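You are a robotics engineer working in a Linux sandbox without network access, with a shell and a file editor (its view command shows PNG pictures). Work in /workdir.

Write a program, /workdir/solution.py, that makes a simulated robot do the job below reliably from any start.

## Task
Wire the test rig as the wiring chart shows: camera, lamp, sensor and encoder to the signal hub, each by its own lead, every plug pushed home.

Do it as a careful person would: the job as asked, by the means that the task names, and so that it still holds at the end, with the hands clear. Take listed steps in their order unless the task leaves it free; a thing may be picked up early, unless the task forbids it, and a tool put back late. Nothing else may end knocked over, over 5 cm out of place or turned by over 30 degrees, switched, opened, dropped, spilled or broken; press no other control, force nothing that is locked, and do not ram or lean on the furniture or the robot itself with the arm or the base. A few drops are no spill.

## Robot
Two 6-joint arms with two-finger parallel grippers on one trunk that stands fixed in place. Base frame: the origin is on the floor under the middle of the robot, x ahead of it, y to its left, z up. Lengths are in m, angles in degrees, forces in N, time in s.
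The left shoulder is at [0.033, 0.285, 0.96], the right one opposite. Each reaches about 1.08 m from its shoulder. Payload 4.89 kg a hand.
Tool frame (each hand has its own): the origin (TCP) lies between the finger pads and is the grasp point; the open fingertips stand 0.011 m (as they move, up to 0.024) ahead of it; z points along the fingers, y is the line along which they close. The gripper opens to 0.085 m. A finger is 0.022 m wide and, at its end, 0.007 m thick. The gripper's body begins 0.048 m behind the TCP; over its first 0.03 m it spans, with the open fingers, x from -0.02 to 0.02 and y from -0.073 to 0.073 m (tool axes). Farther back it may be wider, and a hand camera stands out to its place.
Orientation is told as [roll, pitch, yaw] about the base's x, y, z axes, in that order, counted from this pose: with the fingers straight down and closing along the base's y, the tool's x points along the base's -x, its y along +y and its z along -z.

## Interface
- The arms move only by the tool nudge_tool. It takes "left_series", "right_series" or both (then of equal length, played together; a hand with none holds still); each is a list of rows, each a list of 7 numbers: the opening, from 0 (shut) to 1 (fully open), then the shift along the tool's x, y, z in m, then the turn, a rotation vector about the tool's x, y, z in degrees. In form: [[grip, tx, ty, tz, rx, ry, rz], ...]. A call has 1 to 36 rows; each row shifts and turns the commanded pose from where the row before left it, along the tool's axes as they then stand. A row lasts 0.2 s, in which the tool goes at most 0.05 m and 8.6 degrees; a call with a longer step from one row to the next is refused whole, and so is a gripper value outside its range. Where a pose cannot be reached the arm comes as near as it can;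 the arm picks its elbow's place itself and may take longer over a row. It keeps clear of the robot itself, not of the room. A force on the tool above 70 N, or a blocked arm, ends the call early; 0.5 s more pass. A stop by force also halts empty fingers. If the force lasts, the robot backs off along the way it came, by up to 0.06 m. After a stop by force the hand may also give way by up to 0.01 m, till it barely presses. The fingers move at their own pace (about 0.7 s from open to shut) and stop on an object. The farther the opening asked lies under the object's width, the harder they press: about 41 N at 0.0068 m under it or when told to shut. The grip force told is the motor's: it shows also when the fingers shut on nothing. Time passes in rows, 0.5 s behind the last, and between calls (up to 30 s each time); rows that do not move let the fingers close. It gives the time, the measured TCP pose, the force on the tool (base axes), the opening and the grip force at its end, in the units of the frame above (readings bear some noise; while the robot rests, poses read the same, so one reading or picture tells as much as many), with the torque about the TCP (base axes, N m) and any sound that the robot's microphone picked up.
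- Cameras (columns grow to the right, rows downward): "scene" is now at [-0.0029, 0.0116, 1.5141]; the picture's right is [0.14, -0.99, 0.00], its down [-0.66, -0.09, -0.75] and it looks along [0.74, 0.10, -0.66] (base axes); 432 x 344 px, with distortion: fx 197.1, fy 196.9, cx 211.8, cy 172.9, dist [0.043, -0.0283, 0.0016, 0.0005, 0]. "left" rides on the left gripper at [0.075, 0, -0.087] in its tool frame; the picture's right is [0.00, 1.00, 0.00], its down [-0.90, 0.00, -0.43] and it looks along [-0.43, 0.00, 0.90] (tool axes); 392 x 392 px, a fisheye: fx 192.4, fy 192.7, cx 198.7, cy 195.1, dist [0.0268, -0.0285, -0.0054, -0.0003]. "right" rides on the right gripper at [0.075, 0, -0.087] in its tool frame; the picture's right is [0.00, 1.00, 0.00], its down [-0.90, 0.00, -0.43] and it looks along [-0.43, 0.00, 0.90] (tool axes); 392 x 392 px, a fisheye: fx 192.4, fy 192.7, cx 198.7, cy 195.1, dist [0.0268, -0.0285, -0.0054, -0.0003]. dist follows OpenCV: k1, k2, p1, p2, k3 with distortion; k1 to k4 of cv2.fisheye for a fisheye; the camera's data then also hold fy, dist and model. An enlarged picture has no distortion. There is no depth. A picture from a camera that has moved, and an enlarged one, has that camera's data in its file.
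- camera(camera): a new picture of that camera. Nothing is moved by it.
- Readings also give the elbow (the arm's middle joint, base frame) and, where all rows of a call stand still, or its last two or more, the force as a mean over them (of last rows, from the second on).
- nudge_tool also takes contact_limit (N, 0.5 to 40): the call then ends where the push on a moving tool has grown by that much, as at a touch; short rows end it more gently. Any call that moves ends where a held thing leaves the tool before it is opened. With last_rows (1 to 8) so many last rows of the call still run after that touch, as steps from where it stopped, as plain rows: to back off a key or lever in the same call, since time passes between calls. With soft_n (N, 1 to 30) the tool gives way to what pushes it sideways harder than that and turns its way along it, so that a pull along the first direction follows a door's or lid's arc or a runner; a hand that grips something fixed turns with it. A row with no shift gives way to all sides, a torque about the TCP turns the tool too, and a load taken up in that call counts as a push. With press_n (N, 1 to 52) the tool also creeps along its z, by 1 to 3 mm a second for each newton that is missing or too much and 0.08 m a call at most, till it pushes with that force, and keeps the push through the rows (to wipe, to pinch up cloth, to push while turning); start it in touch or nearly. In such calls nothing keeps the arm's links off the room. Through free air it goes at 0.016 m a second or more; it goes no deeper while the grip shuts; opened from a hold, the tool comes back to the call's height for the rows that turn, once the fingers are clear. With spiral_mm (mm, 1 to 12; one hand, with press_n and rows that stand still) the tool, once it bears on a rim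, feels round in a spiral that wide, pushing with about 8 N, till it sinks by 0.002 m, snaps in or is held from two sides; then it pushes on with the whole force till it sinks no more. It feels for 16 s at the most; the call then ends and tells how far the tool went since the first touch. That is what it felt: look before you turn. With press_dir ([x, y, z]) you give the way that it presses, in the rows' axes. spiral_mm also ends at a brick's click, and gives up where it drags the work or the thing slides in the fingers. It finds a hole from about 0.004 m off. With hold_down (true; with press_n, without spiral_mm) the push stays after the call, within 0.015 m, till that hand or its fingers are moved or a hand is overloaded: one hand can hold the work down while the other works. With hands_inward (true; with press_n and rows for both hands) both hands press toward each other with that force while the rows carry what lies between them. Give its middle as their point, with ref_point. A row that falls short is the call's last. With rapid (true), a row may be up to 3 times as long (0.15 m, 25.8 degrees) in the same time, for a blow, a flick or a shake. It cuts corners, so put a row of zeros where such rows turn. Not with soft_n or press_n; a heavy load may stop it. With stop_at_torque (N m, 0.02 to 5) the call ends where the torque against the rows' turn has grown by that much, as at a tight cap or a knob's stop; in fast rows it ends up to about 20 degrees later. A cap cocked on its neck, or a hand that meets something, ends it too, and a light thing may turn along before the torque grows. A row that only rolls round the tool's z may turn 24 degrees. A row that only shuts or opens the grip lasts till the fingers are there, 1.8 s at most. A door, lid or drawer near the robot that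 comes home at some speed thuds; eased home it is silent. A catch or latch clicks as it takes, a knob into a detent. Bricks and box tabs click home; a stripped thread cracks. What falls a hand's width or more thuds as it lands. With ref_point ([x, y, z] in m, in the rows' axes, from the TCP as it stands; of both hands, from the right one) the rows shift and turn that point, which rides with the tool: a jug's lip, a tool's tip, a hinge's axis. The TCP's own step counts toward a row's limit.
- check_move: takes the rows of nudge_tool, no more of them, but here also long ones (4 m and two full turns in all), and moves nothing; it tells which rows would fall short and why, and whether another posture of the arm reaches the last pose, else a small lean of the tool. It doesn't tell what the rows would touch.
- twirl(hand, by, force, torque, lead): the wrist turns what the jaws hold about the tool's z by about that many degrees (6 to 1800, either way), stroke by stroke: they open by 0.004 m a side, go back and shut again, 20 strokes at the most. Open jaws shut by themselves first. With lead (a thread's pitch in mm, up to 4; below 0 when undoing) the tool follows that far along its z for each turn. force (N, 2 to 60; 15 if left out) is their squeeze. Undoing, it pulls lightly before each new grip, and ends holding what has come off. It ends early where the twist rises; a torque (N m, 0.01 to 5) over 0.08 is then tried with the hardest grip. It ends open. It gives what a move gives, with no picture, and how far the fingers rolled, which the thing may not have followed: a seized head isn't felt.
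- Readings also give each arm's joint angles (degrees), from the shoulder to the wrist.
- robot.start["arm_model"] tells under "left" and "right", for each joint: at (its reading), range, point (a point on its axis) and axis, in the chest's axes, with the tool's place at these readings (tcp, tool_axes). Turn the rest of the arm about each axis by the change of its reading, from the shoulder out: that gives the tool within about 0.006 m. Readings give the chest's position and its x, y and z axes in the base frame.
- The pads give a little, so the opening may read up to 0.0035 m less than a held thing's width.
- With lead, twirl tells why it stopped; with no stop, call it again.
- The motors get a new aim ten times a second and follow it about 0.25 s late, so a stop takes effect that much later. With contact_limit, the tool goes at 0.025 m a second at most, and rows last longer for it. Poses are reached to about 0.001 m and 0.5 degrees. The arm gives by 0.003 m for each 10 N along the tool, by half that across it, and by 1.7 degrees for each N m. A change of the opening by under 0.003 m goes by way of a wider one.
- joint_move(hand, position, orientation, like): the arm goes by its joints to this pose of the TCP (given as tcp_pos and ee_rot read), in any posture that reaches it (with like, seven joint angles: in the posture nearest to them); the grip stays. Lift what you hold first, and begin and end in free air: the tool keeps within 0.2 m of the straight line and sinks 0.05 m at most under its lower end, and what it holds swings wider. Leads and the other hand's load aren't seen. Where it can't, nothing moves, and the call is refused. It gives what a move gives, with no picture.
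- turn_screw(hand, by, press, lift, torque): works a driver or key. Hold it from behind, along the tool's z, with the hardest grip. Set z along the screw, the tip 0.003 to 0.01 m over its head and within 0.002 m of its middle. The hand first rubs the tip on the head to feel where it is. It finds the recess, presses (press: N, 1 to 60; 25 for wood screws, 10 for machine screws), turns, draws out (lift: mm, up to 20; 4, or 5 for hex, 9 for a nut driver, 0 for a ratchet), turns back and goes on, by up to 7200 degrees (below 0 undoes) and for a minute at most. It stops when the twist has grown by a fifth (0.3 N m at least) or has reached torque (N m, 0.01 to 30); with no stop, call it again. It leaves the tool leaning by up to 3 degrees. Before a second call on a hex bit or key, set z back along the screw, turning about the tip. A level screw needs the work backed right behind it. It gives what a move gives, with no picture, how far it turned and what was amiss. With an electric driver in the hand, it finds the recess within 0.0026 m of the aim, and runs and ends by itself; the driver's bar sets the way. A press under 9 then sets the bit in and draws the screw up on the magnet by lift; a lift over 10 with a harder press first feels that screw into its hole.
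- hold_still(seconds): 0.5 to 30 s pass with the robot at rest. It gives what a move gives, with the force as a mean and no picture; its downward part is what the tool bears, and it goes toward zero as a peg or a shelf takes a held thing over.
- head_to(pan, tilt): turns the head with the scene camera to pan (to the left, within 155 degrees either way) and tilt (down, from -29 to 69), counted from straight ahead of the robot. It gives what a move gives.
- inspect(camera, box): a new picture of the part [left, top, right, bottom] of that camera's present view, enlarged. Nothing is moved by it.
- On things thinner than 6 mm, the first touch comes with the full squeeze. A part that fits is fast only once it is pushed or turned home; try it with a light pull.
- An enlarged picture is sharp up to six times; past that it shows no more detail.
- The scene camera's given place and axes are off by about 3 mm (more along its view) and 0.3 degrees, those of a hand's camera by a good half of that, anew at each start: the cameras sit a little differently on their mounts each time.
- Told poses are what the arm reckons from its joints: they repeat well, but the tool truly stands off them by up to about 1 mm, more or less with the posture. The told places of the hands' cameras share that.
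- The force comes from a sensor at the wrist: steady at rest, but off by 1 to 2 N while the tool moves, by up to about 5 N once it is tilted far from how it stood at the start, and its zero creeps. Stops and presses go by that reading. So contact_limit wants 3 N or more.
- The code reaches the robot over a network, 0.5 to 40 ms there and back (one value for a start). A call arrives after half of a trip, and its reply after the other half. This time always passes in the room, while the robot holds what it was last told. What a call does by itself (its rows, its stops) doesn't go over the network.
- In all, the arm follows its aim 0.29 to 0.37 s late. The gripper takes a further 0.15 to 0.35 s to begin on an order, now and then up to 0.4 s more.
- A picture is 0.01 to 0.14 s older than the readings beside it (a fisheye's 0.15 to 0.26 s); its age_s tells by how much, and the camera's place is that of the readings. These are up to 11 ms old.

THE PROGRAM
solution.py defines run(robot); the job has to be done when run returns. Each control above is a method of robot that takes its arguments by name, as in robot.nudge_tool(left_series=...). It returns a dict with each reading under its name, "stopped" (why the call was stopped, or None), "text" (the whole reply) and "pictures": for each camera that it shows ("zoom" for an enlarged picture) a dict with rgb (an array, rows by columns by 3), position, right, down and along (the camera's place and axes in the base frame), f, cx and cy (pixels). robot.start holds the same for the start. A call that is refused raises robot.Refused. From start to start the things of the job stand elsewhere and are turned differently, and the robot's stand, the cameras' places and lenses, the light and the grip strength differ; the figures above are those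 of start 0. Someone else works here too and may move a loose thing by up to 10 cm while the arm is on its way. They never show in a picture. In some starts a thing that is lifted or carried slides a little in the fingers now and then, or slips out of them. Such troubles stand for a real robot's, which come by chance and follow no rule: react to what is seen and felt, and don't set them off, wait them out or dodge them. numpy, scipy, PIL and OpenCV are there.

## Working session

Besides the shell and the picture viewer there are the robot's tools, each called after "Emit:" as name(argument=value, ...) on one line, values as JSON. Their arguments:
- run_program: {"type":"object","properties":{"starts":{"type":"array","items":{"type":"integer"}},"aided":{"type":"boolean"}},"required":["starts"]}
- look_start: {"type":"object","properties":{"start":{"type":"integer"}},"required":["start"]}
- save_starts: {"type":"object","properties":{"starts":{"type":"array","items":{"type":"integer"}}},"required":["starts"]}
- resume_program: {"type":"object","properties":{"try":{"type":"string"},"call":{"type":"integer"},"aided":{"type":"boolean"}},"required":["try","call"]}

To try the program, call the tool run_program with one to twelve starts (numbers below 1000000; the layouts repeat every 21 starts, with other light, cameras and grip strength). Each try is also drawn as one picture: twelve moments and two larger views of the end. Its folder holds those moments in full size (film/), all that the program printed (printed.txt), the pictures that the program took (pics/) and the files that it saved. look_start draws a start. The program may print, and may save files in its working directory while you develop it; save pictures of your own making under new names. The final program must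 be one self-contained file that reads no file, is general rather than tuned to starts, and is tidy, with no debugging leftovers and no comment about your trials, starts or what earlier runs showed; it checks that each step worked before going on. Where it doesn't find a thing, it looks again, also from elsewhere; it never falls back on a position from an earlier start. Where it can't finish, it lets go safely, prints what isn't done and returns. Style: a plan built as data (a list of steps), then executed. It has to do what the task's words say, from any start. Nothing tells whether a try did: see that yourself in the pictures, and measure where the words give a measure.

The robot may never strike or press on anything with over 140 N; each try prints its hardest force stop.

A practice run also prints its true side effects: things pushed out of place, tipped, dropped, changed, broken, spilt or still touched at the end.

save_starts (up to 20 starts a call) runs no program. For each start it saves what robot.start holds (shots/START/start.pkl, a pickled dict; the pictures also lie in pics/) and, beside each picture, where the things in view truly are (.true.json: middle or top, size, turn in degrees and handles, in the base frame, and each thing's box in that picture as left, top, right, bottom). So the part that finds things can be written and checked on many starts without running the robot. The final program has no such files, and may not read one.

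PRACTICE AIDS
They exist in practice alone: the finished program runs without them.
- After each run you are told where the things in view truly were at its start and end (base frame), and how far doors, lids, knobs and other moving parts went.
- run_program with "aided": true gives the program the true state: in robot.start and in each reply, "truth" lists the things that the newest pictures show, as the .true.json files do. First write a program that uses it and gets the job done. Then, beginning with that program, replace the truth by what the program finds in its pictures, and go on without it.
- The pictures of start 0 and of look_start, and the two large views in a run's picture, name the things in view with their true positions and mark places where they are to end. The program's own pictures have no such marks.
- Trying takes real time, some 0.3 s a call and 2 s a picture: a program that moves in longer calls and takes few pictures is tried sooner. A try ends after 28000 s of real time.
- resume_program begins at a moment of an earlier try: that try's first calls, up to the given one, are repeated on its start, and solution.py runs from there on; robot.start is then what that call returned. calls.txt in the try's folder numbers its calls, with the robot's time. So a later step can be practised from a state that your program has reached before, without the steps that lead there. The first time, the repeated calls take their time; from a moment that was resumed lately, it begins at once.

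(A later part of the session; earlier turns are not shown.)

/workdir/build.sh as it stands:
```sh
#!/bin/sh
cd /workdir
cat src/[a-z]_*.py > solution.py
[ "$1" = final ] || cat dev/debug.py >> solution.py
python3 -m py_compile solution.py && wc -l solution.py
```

```bash
cd /workdir && cat src/g_job.py; cat dev/debug.py
```

```text
# ---------------------------------------------------------------- the job

PARKING = np.array([0.50, 0.37, 1.10])
SEARCH_POINTS = [(0.8, 0.0, 0.77), (0.8, 0.3, 0.77), (0.8, -0.3, 0.77), (0.6, 0.0, 0.8), (1.0, 0.0, 0.75), (0.7, 0.0, 0.95)]
SURVEY_POINTS = [(-0.11, y, 0.0) for y in (0.28, 0.0, -0.28)]
HOVER = 0.045
CARRY_HEIGHT = 0.05
CARRY_LANE = -0.085
TRAVEL_HEIGHT = 0.14
STANDOFF = 0.035
HOME_TOLERANCE = 0.0035


def execute(plan):
    """Runs a list of steps; each is an action followed by its arguments."""
    for action, *arguments in plan:
        action(*arguments)


class Job:
    def __init__(self, robot):
        self.body = Body(robot)
        self.head = Head(self.body)
        self.arms = [Arm(self.body, name) for name in HANDS]
        self.rig = self.bench = None
        self.links = []
        self.failures = []
        self.lifted_out = set()
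        self.in_hand = None

    # ------------------------------------------------------------ getting ready

    def park(self, arm):
        """Takes an arm up and out of the head camera's way."""
        way = [Stance(arm.frame.local(PARKING * [1, arm.side, 1]), 0.0, 0.0)]
        if self.rig and arm.stance.tip_height < TRAVEL_HEIGHT:
            way.insert(0, arm.stance.lifted_to(TRAVEL_HEIGHT))
        arm.move(*way)

    def find_rig(self):
        """Finds the sockets and reads the chart, turning the head to other places until that works."""
        for point in SEARCH_POINTS:
            middle = np.array(point)
            self.head.turn_to(middle)
            frame = BASE.shifted(middle)
            for _ in range(2):
                pictures = self.head.pictures(frame, SURVEY_POINTS, 0.2)
                views = [View(picture) for picture in pictures]
                rings = rings_in(views, frame.world(SOCKET_HEIGHT * UP))
                if len(rings) < 5:
                    break
                rig = Rig(views[0], rings)
                frame = rig.frame
                chart_middle = np.array([0.2, 0.0, 0.19])
                chart = View(self.head.pictures(frame, [chart_middle], 0.26)[0], frame)
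                links = read_chart(chart, chart_middle, rig, [View(picture, frame) for picture in pictures])
                if links:
                    self.rig, self.links = rig, links
                    for arm in self.arms:
                        arm.frame = frame
                    return
        raise Setback("the rig and its chart were not found")

    def sight_rig(self, arm):
        """Places the rig anew for an arm, by the rings that its own camera sees."""
        arm.opening = PLUG_OPENING
        for x, y, z in ((-0.08, 0.0, 0.17), (-0.10, 0.04 * arm.side, 0.19), (-0.06, -0.03 * arm.side, 0.16)):
            arm.move(Stance(np.array([x, y, z]), 0.0, 20.0), settle=True)
            offset = self.rig.offset_in(arm.look(SOCKET_HEIGHT * UP, 0.12))
            if offset:
                arm.frame = arm.frame.then(offset)
                return
        raise Setback(f"the {arm.name} hand camera does not find the sockets")

    def feel_bench(self, arm):
        """Touches a bare spot of the bench, to learn how low the fingertips may go."""
        spots = patch((self.bench.front + 0.04, -0.06), (-0.1, 0.1), 0.0).reshape(-1, 3)
        spot = spots[np.argmax(self.bench.lookup(self.bench.room(), spots))]
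        stance = Stance(spot, 0.0, 0.0)
        arm.move(stance.lifted_to(0.06), stance.lifted_to(0.02))
        if arm.feel(stance.lifted_to(0.005), limit=4.0)["stopped"]:
            return
        if arm.feel(stance.lifted_to(-0.008), limit=4.0, pace=0.0015)["stopped"]:
            arm.floor = float(np.clip(arm.stance.tip_height, -0.004, 0.004))

    # ------------------------------------------------------------ looking

    def survey(self):
        pictures = self.head.pictures(self.rig.frame, SURVEY_POINTS, 0.2)
        self.bench = Bench([View(picture, self.rig.frame) for picture in pictures], self.rig, self.links)

    def survey_by_hand(self, arm):
        arm.move(Stance(np.array([-0.1, 0.05 * arm.side, 0.33]), 0.0, 0.0), settle=True)
        self.bench = Bench([arm.look(np.array(point) * [1, 0.8, 1], 0.22) for point in SURVEY_POINTS], self.rig, self.links)

    def sockets_to_do(self, link):
        """The link's sockets in which no plug is home."""
        plugged = self.bench.plugged[link]
        return [socket for socket in (link.port, link.device)
                if socket not in plugged or self.rig.seat(socket).local(plugged[socket].at)[0] < -HOME_TOLERANCE]

    # ------------------------------------------------------------ steps with a plug

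    def hover(self, arm, stance, opening):
        arm.opening = opening
        arm.move(stance.lifted_to(TRAVEL_HEIGHT), stance.shifted(HOVER * UP), settle=True)

    def lower_onto(self, arm, stance):
        """Lowers the open fingers from their hover round what they are to grip."""
        arm.feel(stance.shifted((HOVER - 0.005) * UP), stance.shifted(0.004 * UP))
        arm.feel(stance, pace=0.002)
        if arm.pose.at[2] > stance.at[2] + 0.004:
            raise Setback("the fingers came down on something")

    def grip_plug(self, arm, colour, expected, tilt):
        self.hover(arm, plug_stance(expected, tilt), PLUG_OPENING)
        view = arm.look(expected.at, 0.05)
        fit = fit_plug(view, colour, [expected], [0.006, 0.006, 0.0015, 4, 6, 10])
        plug = fit.pose
        if fit.filled < 0.7 or fit.matched < 0.05 or distance(plug.at, expected.at) > 0.012:
            raise Setback(f"the {colour} plug is not where it was seen")
        if fit.covered > 0.08:
            raise Setback(f"a lead lies over the {colour} plug")
        beside = view.seen_at(plug.world(flanks(0.011, 0.021, 0.013, CABLE_RADIUS - PLUG_HALF[2])))
        tips = (TIPS_OVER_CABLE if np.mean(beside > 0) > 0.02 else LOW_TIPS) + arm.floor
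        self.lower_onto(arm, plug_stance(Pose(at_height(plug.at, expected.at[2]), plug.axes), tilt, tips))
        gap = arm.grip(0.0)
        if abs(gap - 2 * PLUG_HALF[1]) > 0.0025:
            raise Setback(f"the fingers shut to {gap:.4f} m, not on the {colour} plug alone")
        pitch = -np.degrees(np.arcsin(plug.ahead[2]))
        self.in_hand = Pose(arm.pose.local(plug.at) * [1, 0, 1], arm.pose.axes.T @ turned(0, pitch, arm.stance.yaw))

    def check_held_plug(self, arm, colour, view):
        """Measures how the plug sits in the fingers."""
        expected = arm.pose.then(self.in_hand)
        guesses = [expected] + [expected.then(Pose(np.zeros(3), turned(pitch=pitch))) for pitch in (-12, 12)]
        fit = fit_plug(view, colour, guesses, [0.0025, 0.002, 0.0015, 0.5, 3.5, 0.7], gripped=True)
        if fit.matched < 0.015 or fit.filled < 0.3:
            raise Setback(f"the {colour} plug has slipped")
        self.in_hand = arm.pose.inverse().then(fit.pose)

    def stance_for(self, arm, plug):
        """The stance that puts the held plug's pin where a level pose has it, with the plug as level as the arm allows."""
        tool = plug.then(self.in_hand.inverse())
        pin = (PLUG_HALF[0] + PIN_LENGTH) * AHEAD
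        level_tilt = np.clip(-np.degrees(np.arcsin(tool.axes[2, 0])), -2, 35)
        for tilt in level_tilt + np.arange(0, 11, 2):
            stance = Stance(plug.at, heading(tool.axes[:, 1]) - 90, tilt)
            stance = stance.shifted(plug.world(pin) - stance.pose.then(self.in_hand).world(pin))
            if arm.reach_left(stance) > SPARE_REACH:
                break
        return stance

    def carry_plug(self, arm, place):
        """Takes the plug to a pose, along a lane before the sockets. It turns late, so that its lead stays on the bench."""
        start, goal = arm.stance.lifted_to(CARRY_HEIGHT), self.stance_for(arm, place)
        way = [start, goal.lifted_to(CARRY_HEIGHT), goal]
        entry = start.shifted((CARRY_LANE - start.at[0]) * AHEAD)
        for lane in ([entry, entry.shifted(share * (goal.at[1] - start.at[1]) * LEFT)] for share in (1.0, 0.7, 0.4)):
            if all(arm.reach_left(stance) > SPARE_REACH for stance in lane):
                way[1:1] = lane
                break
        arm.move(*way, pace=0.03, settle=True)

    def plug_in(self, arm, colour, socket):
        """From the standoff, aims the pin by the hand camera and pushes the plug home."""
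        seat = self.rig.seat(socket)
        for _ in range(3):
            view = arm.look(arm.pose.world(self.in_hand.world(0.01 * AHEAD)), 0.036)
            self.check_held_plug(arm, colour, view)
            ring = spot_ring(view, self.rig.sockets[socket], 0.006, 0.0075)
            aim = self.stance_for(arm, seat if ring is None else seat.shifted(ring - self.rig.sockets[socket]))
            if block_clearance(aim.pose.world(HULLS[PLUG_OPENING])) < -0.001:
                raise Setback(f"the {colour} plug sits too far back in the fingers")
            arm.move(aim.shifted(-0.025 * AHEAD), aim.shifted(-(PIN_LENGTH + 0.005) * AHEAD), pace=0.008)
            if self.push_home(arm, aim) or self.search_hole(arm, aim):
                return
            arm.move(aim.shifted(-STANDOFF * AHEAD), pace=0.01, settle=True)
        raise Setback(f"the {colour} plug does not go in")

    @staticmethod
    def is_home(arm, aim, reply):
        short = aim.at[0] - arm.pose.at[0]
        return short < (0.007 if "snap" in reply["text"] else 0.0015)

    def push_home(self, arm, aim):
        start = aim.shifted((arm.pose.at[0] - aim.at[0] + 0.001) * AHEAD)
        return self.is_home(arm, aim, arm.feel(start, aim.shifted(0.012 * AHEAD), limit=20.0, pace=0.0015))

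    def search_hole(self, arm, aim):
        forward = [float(part) for part in arm.pose.axes.T @ AHEAD]
        return self.is_home(arm, aim, arm.nudge([np.zeros(6)] * 3, press_n=20, press_dir=forward, spiral_mm=7))

    def seat_plug(self, arm, socket):
        """Pushes home a gripped plug that already sticks in its socket."""
        plug = arm.pose.then(self.in_hand)
        if not self.push_home(arm, arm.stance.shifted((self.rig.seat(socket).at[0] - plug.at[0]) * AHEAD)):
            raise Setback("the plug does not go home")

    def lay_plug(self, arm, colour, place):
        self.carry_plug(arm, place.shifted(0.015 * UP))
        self.check_held_plug(arm, colour, arm.look(arm.pose.world(self.in_hand.at), 0.036))
        goal = self.stance_for(arm, place)
        arm.feel(goal.lifted_to(max(goal.tip_height, LOW_TIPS + arm.floor)), pace=0.003)

    def let_go(self, arm, opening):
        arm.grip(opening)
        self.in_hand = None
        arm.move(arm.stance.shifted(0.03 * UP), pace=0.015)

    # ------------------------------------------------------------ steps with a cable

    def grip_cable(self, arm, colour, hold):
        self.hover(arm, hold.stance, CABLE_OPENING)
        spot = fit_cable(arm.look(hold.spot.at, 0.045), colour, hold.spot)
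        if spot is None:
            raise Setback(f"the {colour} cable is not where it was seen")
        self.lower_onto(arm, Stance(spot.at, spot.yaw, 0.0).lifted_to(0.0007 + arm.floor))
        if arm.grip(0.0) > 3 * CABLE_RADIUS:
            raise Setback(f"the fingers shut on more than the {colour} cable")

    def lift_cable(self, arm, colour, stance):
        """Lifts the gripped cable to a stance and makes sure that it came along."""
        arm.move(stance, pace=0.02, settle=True)
        tips = arm.pose.then(BASE.shifted((FINGER_LENGTH - CABLE_RADIUS) * UP))
        shown = arm.look(tips.at, 0.03).seen_at(tips.world(patch((0.008, 0.018), (-0.005, 0.005), 0.0)))
        if np.mean(shown == LABELS[colour]) < 0.1:
            raise Setback(f"the {colour} cable is not in the fingers")

    def lay_cable(self, arm, hold, place):
        """Sets the hanging plugs down and draws back from them, so that they come to lie flat."""
        first = max((place.world(end.at) for end in hold.ends), key=lambda end: distance(end, place.at))
        over, down = Stance(first, place.yaw, 0.0), Stance(place.at, place.yaw, 0.0)
        arm.move(over.lifted_to(arm.stance.tip_height), pace=0.025, settle=True)
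        self.draw_down(arm, [over.lifted_to(hold.hang - 0.005), down.lifted_to(0.008)])

    @staticmethod
    def draw_down(arm, way):
        arm.move(*way[:-1], way[-1].shifted(0.017 * UP), pace=0.02)
        arm.feel(way[-1])

    # ------------------------------------------------------------ plans

    def plans(self, link):
        """Yields the ways to get a link on from the newest look, as cost, hold and steps, the simplest first."""
        planner = Planner(self.rig, self.arms, self.bench, link, self.failures)
        colour = link.colour
        for socket in set(self.sockets_to_do(link)) & set(planner.plugged):
            arm = max(self.arms, key=lambda arm: planner.reach_left_at(socket, arm, TILTS[0]))
            plug = BASE.shifted(planner.plugged[socket].at)
            hold = Hold(0.0, arm, plug, plug_stance(plug, TILTS[0]), PLUG_OPENING, [], 0.0, 0.0)
            yield 0.0, hold, [(self.grip_plug, arm, colour, plug, TILTS[0]), (self.seat_plug, arm, socket)]

        # A lead that lies under a fixed one is lifted out whole, or it would end up looped round that one.
        trapped = 8.0 * (not planner.plugged and link not in self.lifted_out and planner.is_trapped())
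        if found := planner.best_connection():
            cost, hold, socket = found
            yield trapped + cost, hold, [
                (self.grip_plug, hold.arm, colour, hold.spot, hold.stance.tilt),
                (self.carry_plug, hold.arm, self.rig.seat(socket).shifted(-STANDOFF * AHEAD)),
                (self.plug_in, hold.arm, colour, socket)]
        if found := planner.best_move(planner.plug_holds()):
            cost, hold, place = found
            yield trapped + 2.5 + cost / 2, hold, [
                (self.grip_plug, hold.arm, colour, hold.spot, hold.stance.tilt),
                (self.lay_plug, hold.arm, colour, place)]
        if found := planner.best_move(planner.neck_holds()):
            cost, hold, place = found
            yield trapped + 3.5 + cost / 2, hold, [
                (self.grip_cable, hold.arm, colour, hold),
                (self.lift_cable, hold.arm, colour, hold.stance.lifted_to(max(hold.hang, CARRY_HEIGHT))),
                (self.lay_cable, hold.arm, hold, place)]
        if not planner.plugged and (found := planner.best_move(planner.middle_holds())):
            cost, hold, place = found
            yield 5.0 + cost / 2, hold, [
                (self.grip_cable, hold.arm, colour, hold),
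                (self.lift_cable, hold.arm, colour, hold.stance.lifted_to(hold.hang + 0.02)),
                (self.lay_cable, hold.arm, hold, place),
                (self.lifted_out.add, link)]
        if planner.free and (found := planner.best_haul()):
            cost, hold, way = found
            yield 7.0 + cost / 2, hold, [
                (self.grip_cable, hold.arm, colour, hold),
                (self.lift_cable, hold.arm, colour, way[0]),
                (self.draw_down, hold.arm, way[1:])]

    def next_plan(self, link):
        options = []
        for option in self.plans(link):
            options.append(option)
            if option[0] < 2.5:
                break
        return cheapest(options)

    def recover(self, arm):
        """Sets down what the hand may hold, well in from the bench's edge, and lets go."""
        if arm.opening > 0.0:
            return
        stance = arm.stance
        if stance.tip_height > 0.012 and arm.reading("finger_gap") > 0.001:
            over = stance.shifted((CARRY_LANE - stance.at[0]) * AHEAD)
            inward = 0.0 if self.in_hand else -0.7 * np.sign(stance.at[1]) * stance.tip_height
            self.draw_down(arm, [over, over.shifted(inward * LEFT).lifted_to(0.004)])
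        self.let_go(arm, PLUG_OPENING)

    def connect(self, link, tries):
        """Works on a link until both of its plugs are seen to be home."""
        for _ in range(tries):
            if not self.sockets_to_do(link):
                return
            found = self.next_plan(link)
            for arm in self.arms:
                if found is None:
                    execute([(self.survey_by_hand, arm), (self.park, arm)])
                    found = self.next_plan(link)
            if found is None:
                return
            _, hold, plan = found
            try:
                execute(plan + [(self.let_go, hold.arm, hold.opening)])
            except Setback as setback:
                print(f"{link.colour} lead: {setback}; looking again")
                self.failures.append((hold.spot.at, hold.opening))
                self.recover(hold.arm)
            execute([(self.park, hold.arm), (self.survey,)])


def run(robot):
    job = Job(robot)
    preparation = [(job.park, arm) for arm in job.arms] + [(job.find_rig,), (job.survey,)]
    preparation += [(step, arm) for arm in job.arms for step in (job.sight_rig, job.feel_bench, job.park)]
    try:
        execute(preparation)
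        execute([(job.connect, link, tries) for tries in (9, 5, 3) for link in job.links])
    except Setback as setback:
        print(f"stopped: {setback}")
    undone = [link.colour for link in job.links if job.bench is None or job.sockets_to_do(link)]
    if undone or not job.links:
        print("not done:", ", ".join(f"the {colour} lead" for colour in undone) or "all leads")
    else:
        print("all leads are connected as the chart shows")


# ======== development suffix
import time as _time, traceback as _tb, pickle as _pickle
_log = open('log.txt', 'w')
_J = {}
def L(*a):
    print(*a, file=_log, flush=True)
def _f(x):
    if isinstance(x, Hold): return f"Hold(c={x.cost:.2f} {x.arm.name} {_f(x.spot)} t={x.stance.tilt} hang={x.hang:.3f})"
    if isinstance(x, Stance): return f"S({np.round(1000*x.at,1).tolist()},{x.yaw:.1f},{x.tilt:.1f})"
    if isinstance(x, Pose): return f"P({np.round(1000*x.at,1).tolist()},{np.round(Rotation.from_matrix(x.axes).as_euler('xyz',degrees=True),1).tolist()})"
    if isinstance(x, Arm): return x.name
    if isinstance(x, Link): return x.colour
    if isinstance(x, np.ndarray): return str(np.round(1000*x,1).tolist())
    if isinstance(x, (list, tuple)): return '['+', '.join(_f(i) for i in x)+']'
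    if isinstance(x, dict): return '{'+', '.join(f'{k}:{_f(v)}' for k,v in x.items())+'}'
    return str(x)
def execute(plan):
    for action, *arguments in plan:
        L(f"#{_J.get('n',0)} t={_J.get('t',0)}", action.__name__, *map(_f, arguments)) if action.__name__ not in ('park','survey','let_go') else None
        action(*arguments)
_call = Body.call
def _logged_call(self, control, **k):
    r = _call(self, control, **k)
    _J['n'] = _J.get('n', 0) + 1; _J['t'] = r.get('clock', _J.get('t'))
    if control == 'inspect': _J['pics'] = _J.get('pics', [])[-2:] + [r['pictures']['zoom']]
    if 'truth' in r: _J['truth'] = r['truth']
    if control == 'nudge_tool':
        h = 'left' if 'left_series' in k else 'right'
        heard = [l for l in r['text'].split('\n') if l.startswith(('heard', 'the '))]
        arm = [a for a in _J['job'].arms if a.name == h][0]
        heard += [l for l in r['text'].split('\n') if ':' not in l[:28] and l not in heard and l != r['stopped']]
        if heard or r['stopped'] or len(k[h+'_series']) == 1:
            L(f"      #{_J['n']} {h} {_f(arm.stance)} F{r[h+'_contact_force']} gap {r[h+'_finger_gap']}", *heard, (r['stopped'] or '').replace('the force on the tool changed by as much as was asked','LIMIT')[:70])
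    return r
Body.call = _logged_call
_fit = fit_plug
def fit_plug(view, colour, guesses, slack, gripped=False):
    r = _fit(view, colour, guesses, slack, gripped)
    if view.size[0] == view.size[1]:
        L(f"      #{_J['n']} fit {_f(r.pose)} d={_f(guesses[0].inverse().then(r.pose))} fill {r.filled:.2f} cov {r.covered:.2f} m {r.matched:.3f}")
        arm = min(_J['job'].arms, key=lambda a: distance(a.pose.at, view.pose.at))
        _pickle.dump(dict(picture=_J['pics'][-1], n=_J['n'], colour=colour, guesses=[tuple(g) for g in guesses], slack=slack, gripped=gripped, fit=tuple(r.pose), frame=tuple(arm.frame), tool=tuple(arm.pose), arm=arm.name, truth=_J.get('truth')), open(f"fit{_J['n']:03d}.pkl", 'wb'))
    return r
_spot = spot_ring
def spot_ring(view, expected, reach, radius):
    r = _spot(view, expected, reach, radius)
    if radius < 0.01: L('      ring', None if r is None else _f(r - expected))
    return r
_stock = Bench.__init__
def _logged_stock(b, views, rig, links):
    _stock(b, views, rig, links)
    self = _J['job']
    L(f"#{_J['n']} stock front {b.front:.3f}")
    for l in self.links:
        L('      ', l.colour, 'in', {k: round(1000*float(self.rig.seat(k).local(p.at)[0]),1) for k,p in b.plugged[l].items()}, 'loose', [(round(1000*p.at[0]), round(1000*p.at[1]), round(p.yaw)) for p in b.loose[l]])
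    img = np.stack([cv2.remap(np.ascontiguousarray(v.rgb), *[v.project(b.RASTER).astype(np.float32)[..., i] for i in (0, 1)], cv2.INTER_LINEAR) for v in views])
    best = np.argmax([v.margin(b.RASTER) for v in views], 0)
    img = np.take_along_axis(img, best[None, ..., None], 0)[0].copy()
    px = lambda p: tuple(int(c) for c in ((p - b.RASTER[0, 0]) * 1000)[:2])
    for l in self.links:
        for p in b.loose[l]: cv2.arrowedLine(img, px(p.at), px(p.at + 0.035 * p.ahead), (255, 255, 255), 1)
    cv2.imwrite(f"map{_J['n']:03d}.png", np.ascontiguousarray(img.transpose(1, 0, 2)[::-1, ::-1, ::-1])[:330])
    _pickle.dump(dict(pictures=_J['pics'], frame=tuple(self.rig.frame), sockets=self.rig.sockets, arms={a.name: (tuple(a.frame), a.floor) for a in self.arms}, failures=list(self.failures), clear=[l.colour for l in self.lifted_out]), open(f"stock{_J['n']:03d}.pkl", 'wb'))
Bench.__init__ = _logged_stock
_init = Job.__init__
def _logged_init(self, robot):
    _J['job'] = self; _pickle.dump({k: v for k, v in robot.start.items()}, open('start.pkl', 'wb')); _init(self, robot)
Job.__init__ = _logged_init
_run = run
def run(robot):
    import builtins
    global print
    def print(*a, **k):
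        builtins.print(*a, **k)
        if 'file' not in k: L('>>>', *a)
    try:
        _run(robot)
    except Exception:
        L(_tb.format_exc()); raise
    j = _J['job']
    L('frames', _f(j.rig.frame), [(_f(a.frame), round(1000*a.floor, 1)) for a in j.arms], 'end', _J['t'], _J['n'])
```

```bash
cd /workdir && ./build.sh
```

```text
1390 solution.py
```

Emit:
run_program(starts=[0,3,14,1,2,4], aided=true)

```text
start 0: the program ran to its end; ended at 621 s after 366 calls; force stops 0; side effects: none; picture: runs/010_start0/film.png
truly, at the start (base frame, m): blue lead middle [0.682, -0.098, 0.743]; blue plug middle [0.728, 0.022, 0.747], turned 170.0 degrees; blue plug middle [0.68, 0.031, 0.747], turned 170.0 degrees; yellow lead middle [0.745, -0.258, 0.743]; yellow plug middle [0.789, -0.137, 0.747], turned 171.0 degrees; yellow plug middle [0.742, -0.129, 0.747], turned 171.0 degrees; green lead middle [0.778, 0.22, 0.743]; green plug middle [0.75, 0.095, 0.747], turned -2.0 degrees; green plug middle [0.798, 0.093, 0.747], turned -2.0 degrees; red lead middle [0.665, 0.292, 0.743]; red plug middle [0.648, 0.164, 0.747], turned 3.0 degrees; red plug middle [0.696, 0.167, 0.747], turned 3.0 degrees
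truly, at the end (base frame, m): blue lead middle [0.689, 0.183, 0.753]; blue plug middle [0.809, 0.09, 0.77], turned 89.0 degrees; blue plug middle [0.807, 0.274, 0.77], turned 91.0 degrees; yellow lead middle [0.691, 0.087, 0.753]; yellow plug middle [0.809, -0.011, 0.77], turned 91.0 degrees; yellow plug middle [0.809, 0.185, 0.77], turned 90.0 degrees; green lead middle [0.779, -0.074, 0.764]; green plug middle [0.762, -0.076, 0.751], turned 108.0 degrees; green plug middle [0.809, 0.04, 0.77], turned 90.0 degrees; red lead middle [0.771, -0.111, 0.764]; red plug middle [0.788, -0.086, 0.748], turned -39.0 degrees; red plug middle [0.809, -0.06, 0.77], turned 90.0 degrees; wash bowl middle [0.7, 0.62, 0.938], turned 180.0 degrees
red lead: the red plug has slipped; looking again
red lead: the red plug is not where it was seen; looking again
red lead: the red plug is not where it was seen; looking again
red lead: the red plug is not where it was seen; looking again
red lead: the red cable is not in the fingers; looking again
red lead: the red plug is not where it was seen; looking again
red lead: the red cable is not where it was seen; looking again
green lead: the green cable is not where it was seen; looking again
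green lead: the green cable is not where it was seen; looking again
red lead: the red cable is not in the fingers; looking again
red lead: the red cable is not where it was seen; looking again
red lead: the red cable is not where it was seen; looking again
not done: the green lead, the red lead

start 3: the program ran to its end; ended at 364 s after 207 calls; force stops 0; side effects: none; picture: runs/010_start3/film.png
truly, at the start (base frame, m): blue lead middle [0.715, -0.139, 0.743]; blue plug middle [0.723, -0.007, 0.747], turned -150.0 degrees; blue plug middle [0.681, -0.031, 0.747], turned -150.0 degrees; yellow lead middle [0.764, -0.285, 0.743]; yellow plug middle [0.791, -0.159, 0.747], turned 179.0 degrees; yellow plug middle [0.743, -0.158, 0.747], turned 179.0 degrees; green lead middle [0.689, 0.199, 0.743]; green plug middle [0.725, 0.082, 0.747], turned 35.0 degrees; green plug middle [0.773, 0.095, 0.747], turned 27.0 degrees; red lead middle [0.606, 0.236, 0.742]; red plug middle [0.669, 0.125, 0.747], turned 40.0 degrees; red plug middle [0.706, 0.155, 0.747], turned 38.0 degrees; wash bowl middle [0.7, 0.62, 0.938], turned 180.0 degrees
truly, at the end (base frame, m): blue lead middle [0.75, 0.11, 0.768]; blue plug middle [0.808, 0.089, 0.77], turned 92.0 degrees; blue plug middle [0.808, 0.273, 0.769], turned 93.0 degrees; yellow lead middle [0.727, 0.068, 0.759]; yellow plug middle [0.809, -0.01, 0.77], turned 90.0 degrees; yellow plug middle [0.809, 0.184, 0.77], turned 92.0 degrees; green lead middle [0.707, -0.059, 0.773]; green plug middle [0.809, -0.155, 0.77], turned -90.0 degrees; green plug middle [0.809, 0.039, 0.77], turned 19.0 degrees; red lead middle [0.716, -0.105, 0.758]; red plug middle [0.809, -0.245, 0.77],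 turned 90.0 degrees; red plug middle [0.809, -0.06, 0.77], turned 88.0 degrees; wash bowl middle [0.7, 0.62, 0.938], turned 180.0 degrees
all leads are connected as the chart shows

start 14: the program ran to its end; ended at 435 s after 252 calls; force stops 0; side effects: none; picture: runs/010_start14/film.png
truly, at the start (base frame, m): blue lead middle [0.683, -0.192, 0.743]; blue plug middle [0.686, -0.063, 0.747], turned -171.0 degrees; blue plug middle [0.639, -0.071, 0.747], turned -171.0 degrees; yellow lead middle [0.76, -0.139, 0.743]; yellow plug middle [0.776, -0.011, 0.747], turned -176.0 degrees; yellow plug middle [0.728, -0.014, 0.747], turned -176.0 degrees; green lead middle [0.703, 0.277, 0.743]; green plug middle [0.732, 0.152, 0.747], turned 24.0 degrees; green plug middle [0.776, 0.171, 0.747], turned 24.0 degrees; red lead middle [0.714, 0.188, 0.748]; red plug middle [0.637, 0.087, 0.747], turned -26.0 degrees; red plug middle [0.681, 0.066, 0.747], turned -26.0 degrees; wash bowl middle [0.7, 0.62, 0.938], turned 180.0 degrees; measuring jug middle [0.9, 0.75, 0.972], turned 20.0 degrees
truly, at the end (base frame, m): blue lead middle [0.69, 0.178, 0.753]; blue plug middle [0.809, 0.09, 0.769], turned 90.0 degrees; blue plug middle [0.809, 0.275, 0.771], turned 90.0 degrees; yellow lead middle [0.69, 0.086, 0.753]; yellow plug middle [0.809, -0.01, 0.77], turned 89.0 degrees; yellow plug middle [0.809, 0.185, 0.77], turned 90.0 degrees; green lead middle [0.691, -0.059, 0.754]; green plug middle [0.808, -0.155, 0.77], turned 90.0 degrees; green plug middle [0.809, 0.04, 0.77], turned 90.0 degrees; red lead middle [0.689, -0.152, 0.756]; red plug middle [0.808, -0.245, 0.771], turned 90.0 degrees; red plug middle [0.809, -0.06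, 0.77], turned 90.0 degrees; wash bowl middle [0.7, 0.62, 0.938], turned 180.0 degrees
green lead: the green plug has slipped; looking again
red lead: the red plug has slipped; looking again
all leads are connected as the chart shows

start 1: the program ran to its end; ended at 600 s after 351 calls; force stops 0; side effects: none; picture: runs/010_start1/film.png
truly, at the start (base frame, m): blue lead middle [0.73, -0.135, 0.743]; blue plug middle [0.776, -0.015, 0.747], turned 170.0 degrees; blue plug middle [0.729, -0.006, 0.747], turned 170.0 degrees; yellow lead middle [0.804, -0.239, 0.743]; yellow plug middle [0.825, -0.112, 0.747], turned -179.0 degrees; yellow plug middle [0.777, -0.113, 0.747], turned -179.0 degrees; green lead middle [0.826, 0.213, 0.743]; green plug middle [0.785, 0.091, 0.747], turned -8.0 degrees; green plug middle [0.833, 0.084, 0.747], turned -8.0 degrees; red lead middle [0.677, 0.324, 0.743]; red plug middle [0.7, 0.197, 0.747], turned 21.0 degrees; red plug middle [0.745, 0.214, 0.747], turned 21.0 degrees; wash bowl middle [0.75, 0.62, 0.938], turned 180.0 degrees
truly, at the end (base frame, m): blue lead middle [0.754, 0.139, 0.756]; blue plug middle [0.857, 0.089, 0.77], turned 93.0 degrees; blue plug middle [0.856, 0.273, 0.77], turned 94.0 degrees; yellow lead middle [0.773, 0.069, 0.76]; yellow plug middle [0.859, 0.184, 0.77], turned 92.0 degrees; yellow plug middle [0.858, -0.01, 0.771], turned 89.0 degrees; green lead middle [0.745, -0.06, 0.759]; green plug middle [0.859, -0.155, 0.77], turned 90.0 degrees; green plug middle [0.858, 0.039, 0.771], turned 91.0 degrees; red lead middle [0.757, -0.116, 0.769]; red plug middle [0.859, -0.06, 0.77], turned 140.0 degrees; red plug middle [0.859, -0.245, 0.77], turned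 -90.0 degrees; wash bowl middle [0.75, 0.62, 0.938], turned 180.0 degrees
red lead: the red cable is not where it was seen; looking again
red lead: the red cable is not where it was seen; looking again
red lead: the red cable is not where it was seen; looking again
red lead: the red cable is not where it was seen; looking again
red lead: the right arm was stopped in row 6 (right hand): the held thing left the tool; the commanded pose is now the measured one; looking again
red lead: the red cable is not where it was seen; looking again
red lead: the red cable is not where it was seen; looking again
green lead: the right arm was stopped in row 10 (right hand): the held thing left the tool; the commanded pose is now the measured one; looking again
red lead: the red cable is not where it was seen; looking again
red lead: the red cable is not where it was seen; looking again
red lead: the red cable is not where it was seen; looking again
red lead: the red cable is not where it was seen; looking again
all leads are connected as the chart shows

start 2: the program ran to its end; ended at 278 s after 160 calls; force stops 0; side effects: none; picture: runs/010_start2/film.png
truly, at the start (base frame, m): blue lead middle [0.71, -0.076, 0.743]; blue plug middle [0.769, 0.038, 0.747], turned 163.0 degrees; blue plug middle [0.723, 0.052, 0.747], turned 163.0 degrees; yellow lead middle [0.823, -0.186, 0.743]; yellow plug middle [0.829, -0.056, 0.747], turned -167.0 degrees; yellow plug middle [0.782, -0.066, 0.747], turned -167.0 degrees; green lead middle [0.765, 0.306, 0.745]; green plug middle [0.777, 0.175, 0.747], turned 17.0 degrees; green plug middle [0.826, 0.196, 0.747], turned 13.0 degrees; red lead middle [0.744, 0.354, 0.744]; red plug middle [0.683, 0.239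, 0.747], turned -15.0 degrees; red plug middle [0.731, 0.227, 0.747], turned -18.0 degrees; wash bowl middle [0.75, 0.67, 0.938], turned 180.0 degrees
truly, at the end (base frame, m): blue lead middle [0.74, 0.23, 0.753]; blue plug middle [0.859, 0.14, 0.77], turned 90.0 degrees; blue plug middle [0.859, 0.325, 0.77], turned 90.0 degrees; yellow lead middle [0.741, 0.14, 0.754]; yellow plug middle [0.859, 0.04, 0.77], turned 90.0 degrees; yellow plug middle [0.859, 0.234, 0.771], turned 90.0 degrees; green lead middle [0.74, -0.009, 0.754]; green plug middle [0.859, -0.105, 0.77], turned 90.0 degrees; green plug middle [0.859, 0.09, 0.77], turned 90.0 degrees; red lead middle [0.761, -0.106, 0.76]; red plug middle [0.859, -0.01, 0.77], turned -173.0 degrees; red plug middle [0.859, -0.195, 0.77], turned 90.0 degrees; wash bowl middle [0.75, 0.67, 0.938], turned 180.0 degrees
all leads are connected as the chart shows

start 4: the program ran to its end; ended at 513 s after 309 calls; force stops 0; side effects: none; picture: runs/010_start4/film.png
truly, at the start (base frame, m): blue lead middle [0.619, -0.181, 0.743]; blue plug middle [0.681, -0.068, 0.747], turned 162.0 degrees; blue plug middle [0.635, -0.053, 0.747], turned 162.0 degrees; yellow lead middle [0.703, -0.226, 0.743]; yellow plug middle [0.776, -0.12, 0.747], turned 156.0 degrees; yellow plug middle [0.733, -0.101, 0.747], turned 156.0 degrees; green lead middle [0.724, 0.152, 0.743]; green plug middle [0.677, 0.03, 0.747], turned -2.0 degrees; green plug middle [0.725, 0.028, 0.747], turned -2.0 degrees; red lead middle [0.612, 0.254, 0.743]; red plug middle [0.633, 0.127, 0.747], turned 20.0 degrees; red plug middle [0.678, 0.144, 0.747], turned 20.0 degrees; wash bowl middle [0.7, 0.62,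 0.938], turned 180.0 degrees
truly, at the end (base frame, m): blue lead middle [0.69, 0.179, 0.752]; blue plug middle [0.808, 0.09, 0.769], turned 89.0 degrees; blue plug middle [0.808, 0.275, 0.771], turned 90.0 degrees; yellow lead middle [0.711, 0.086, 0.753]; yellow plug middle [0.809, 0.184, 0.77], turned 91.0 degrees; yellow plug middle [0.808, -0.01, 0.769], turned 89.0 degrees; green lead middle [0.693, -0.056, 0.766]; green plug middle [0.808, -0.155, 0.769], turned 168.0 degrees; green plug middle [0.808, 0.04, 0.77], turned 153.0 degrees; red lead middle [0.703, -0.128, 0.767]; red plug middle [0.807, -0.245, 0.77], turned 89.0 degrees; red plug middle [0.809, -0.06, 0.77], turned -90.0 degrees; wash bowl middle [0.7, 0.62, 0.938], turned 180.0 degrees
blue lead: the blue plug has slipped; looking again
yellow lead: the fingers came down on something; looking again
yellow lead: the fingers came down on something; looking again
yellow lead: the fingers came down on something; looking again
yellow lead: the fingers came down on something; looking again
red lead: the red cable is not where it was seen; looking again
all leads are connected as the chart shows
```

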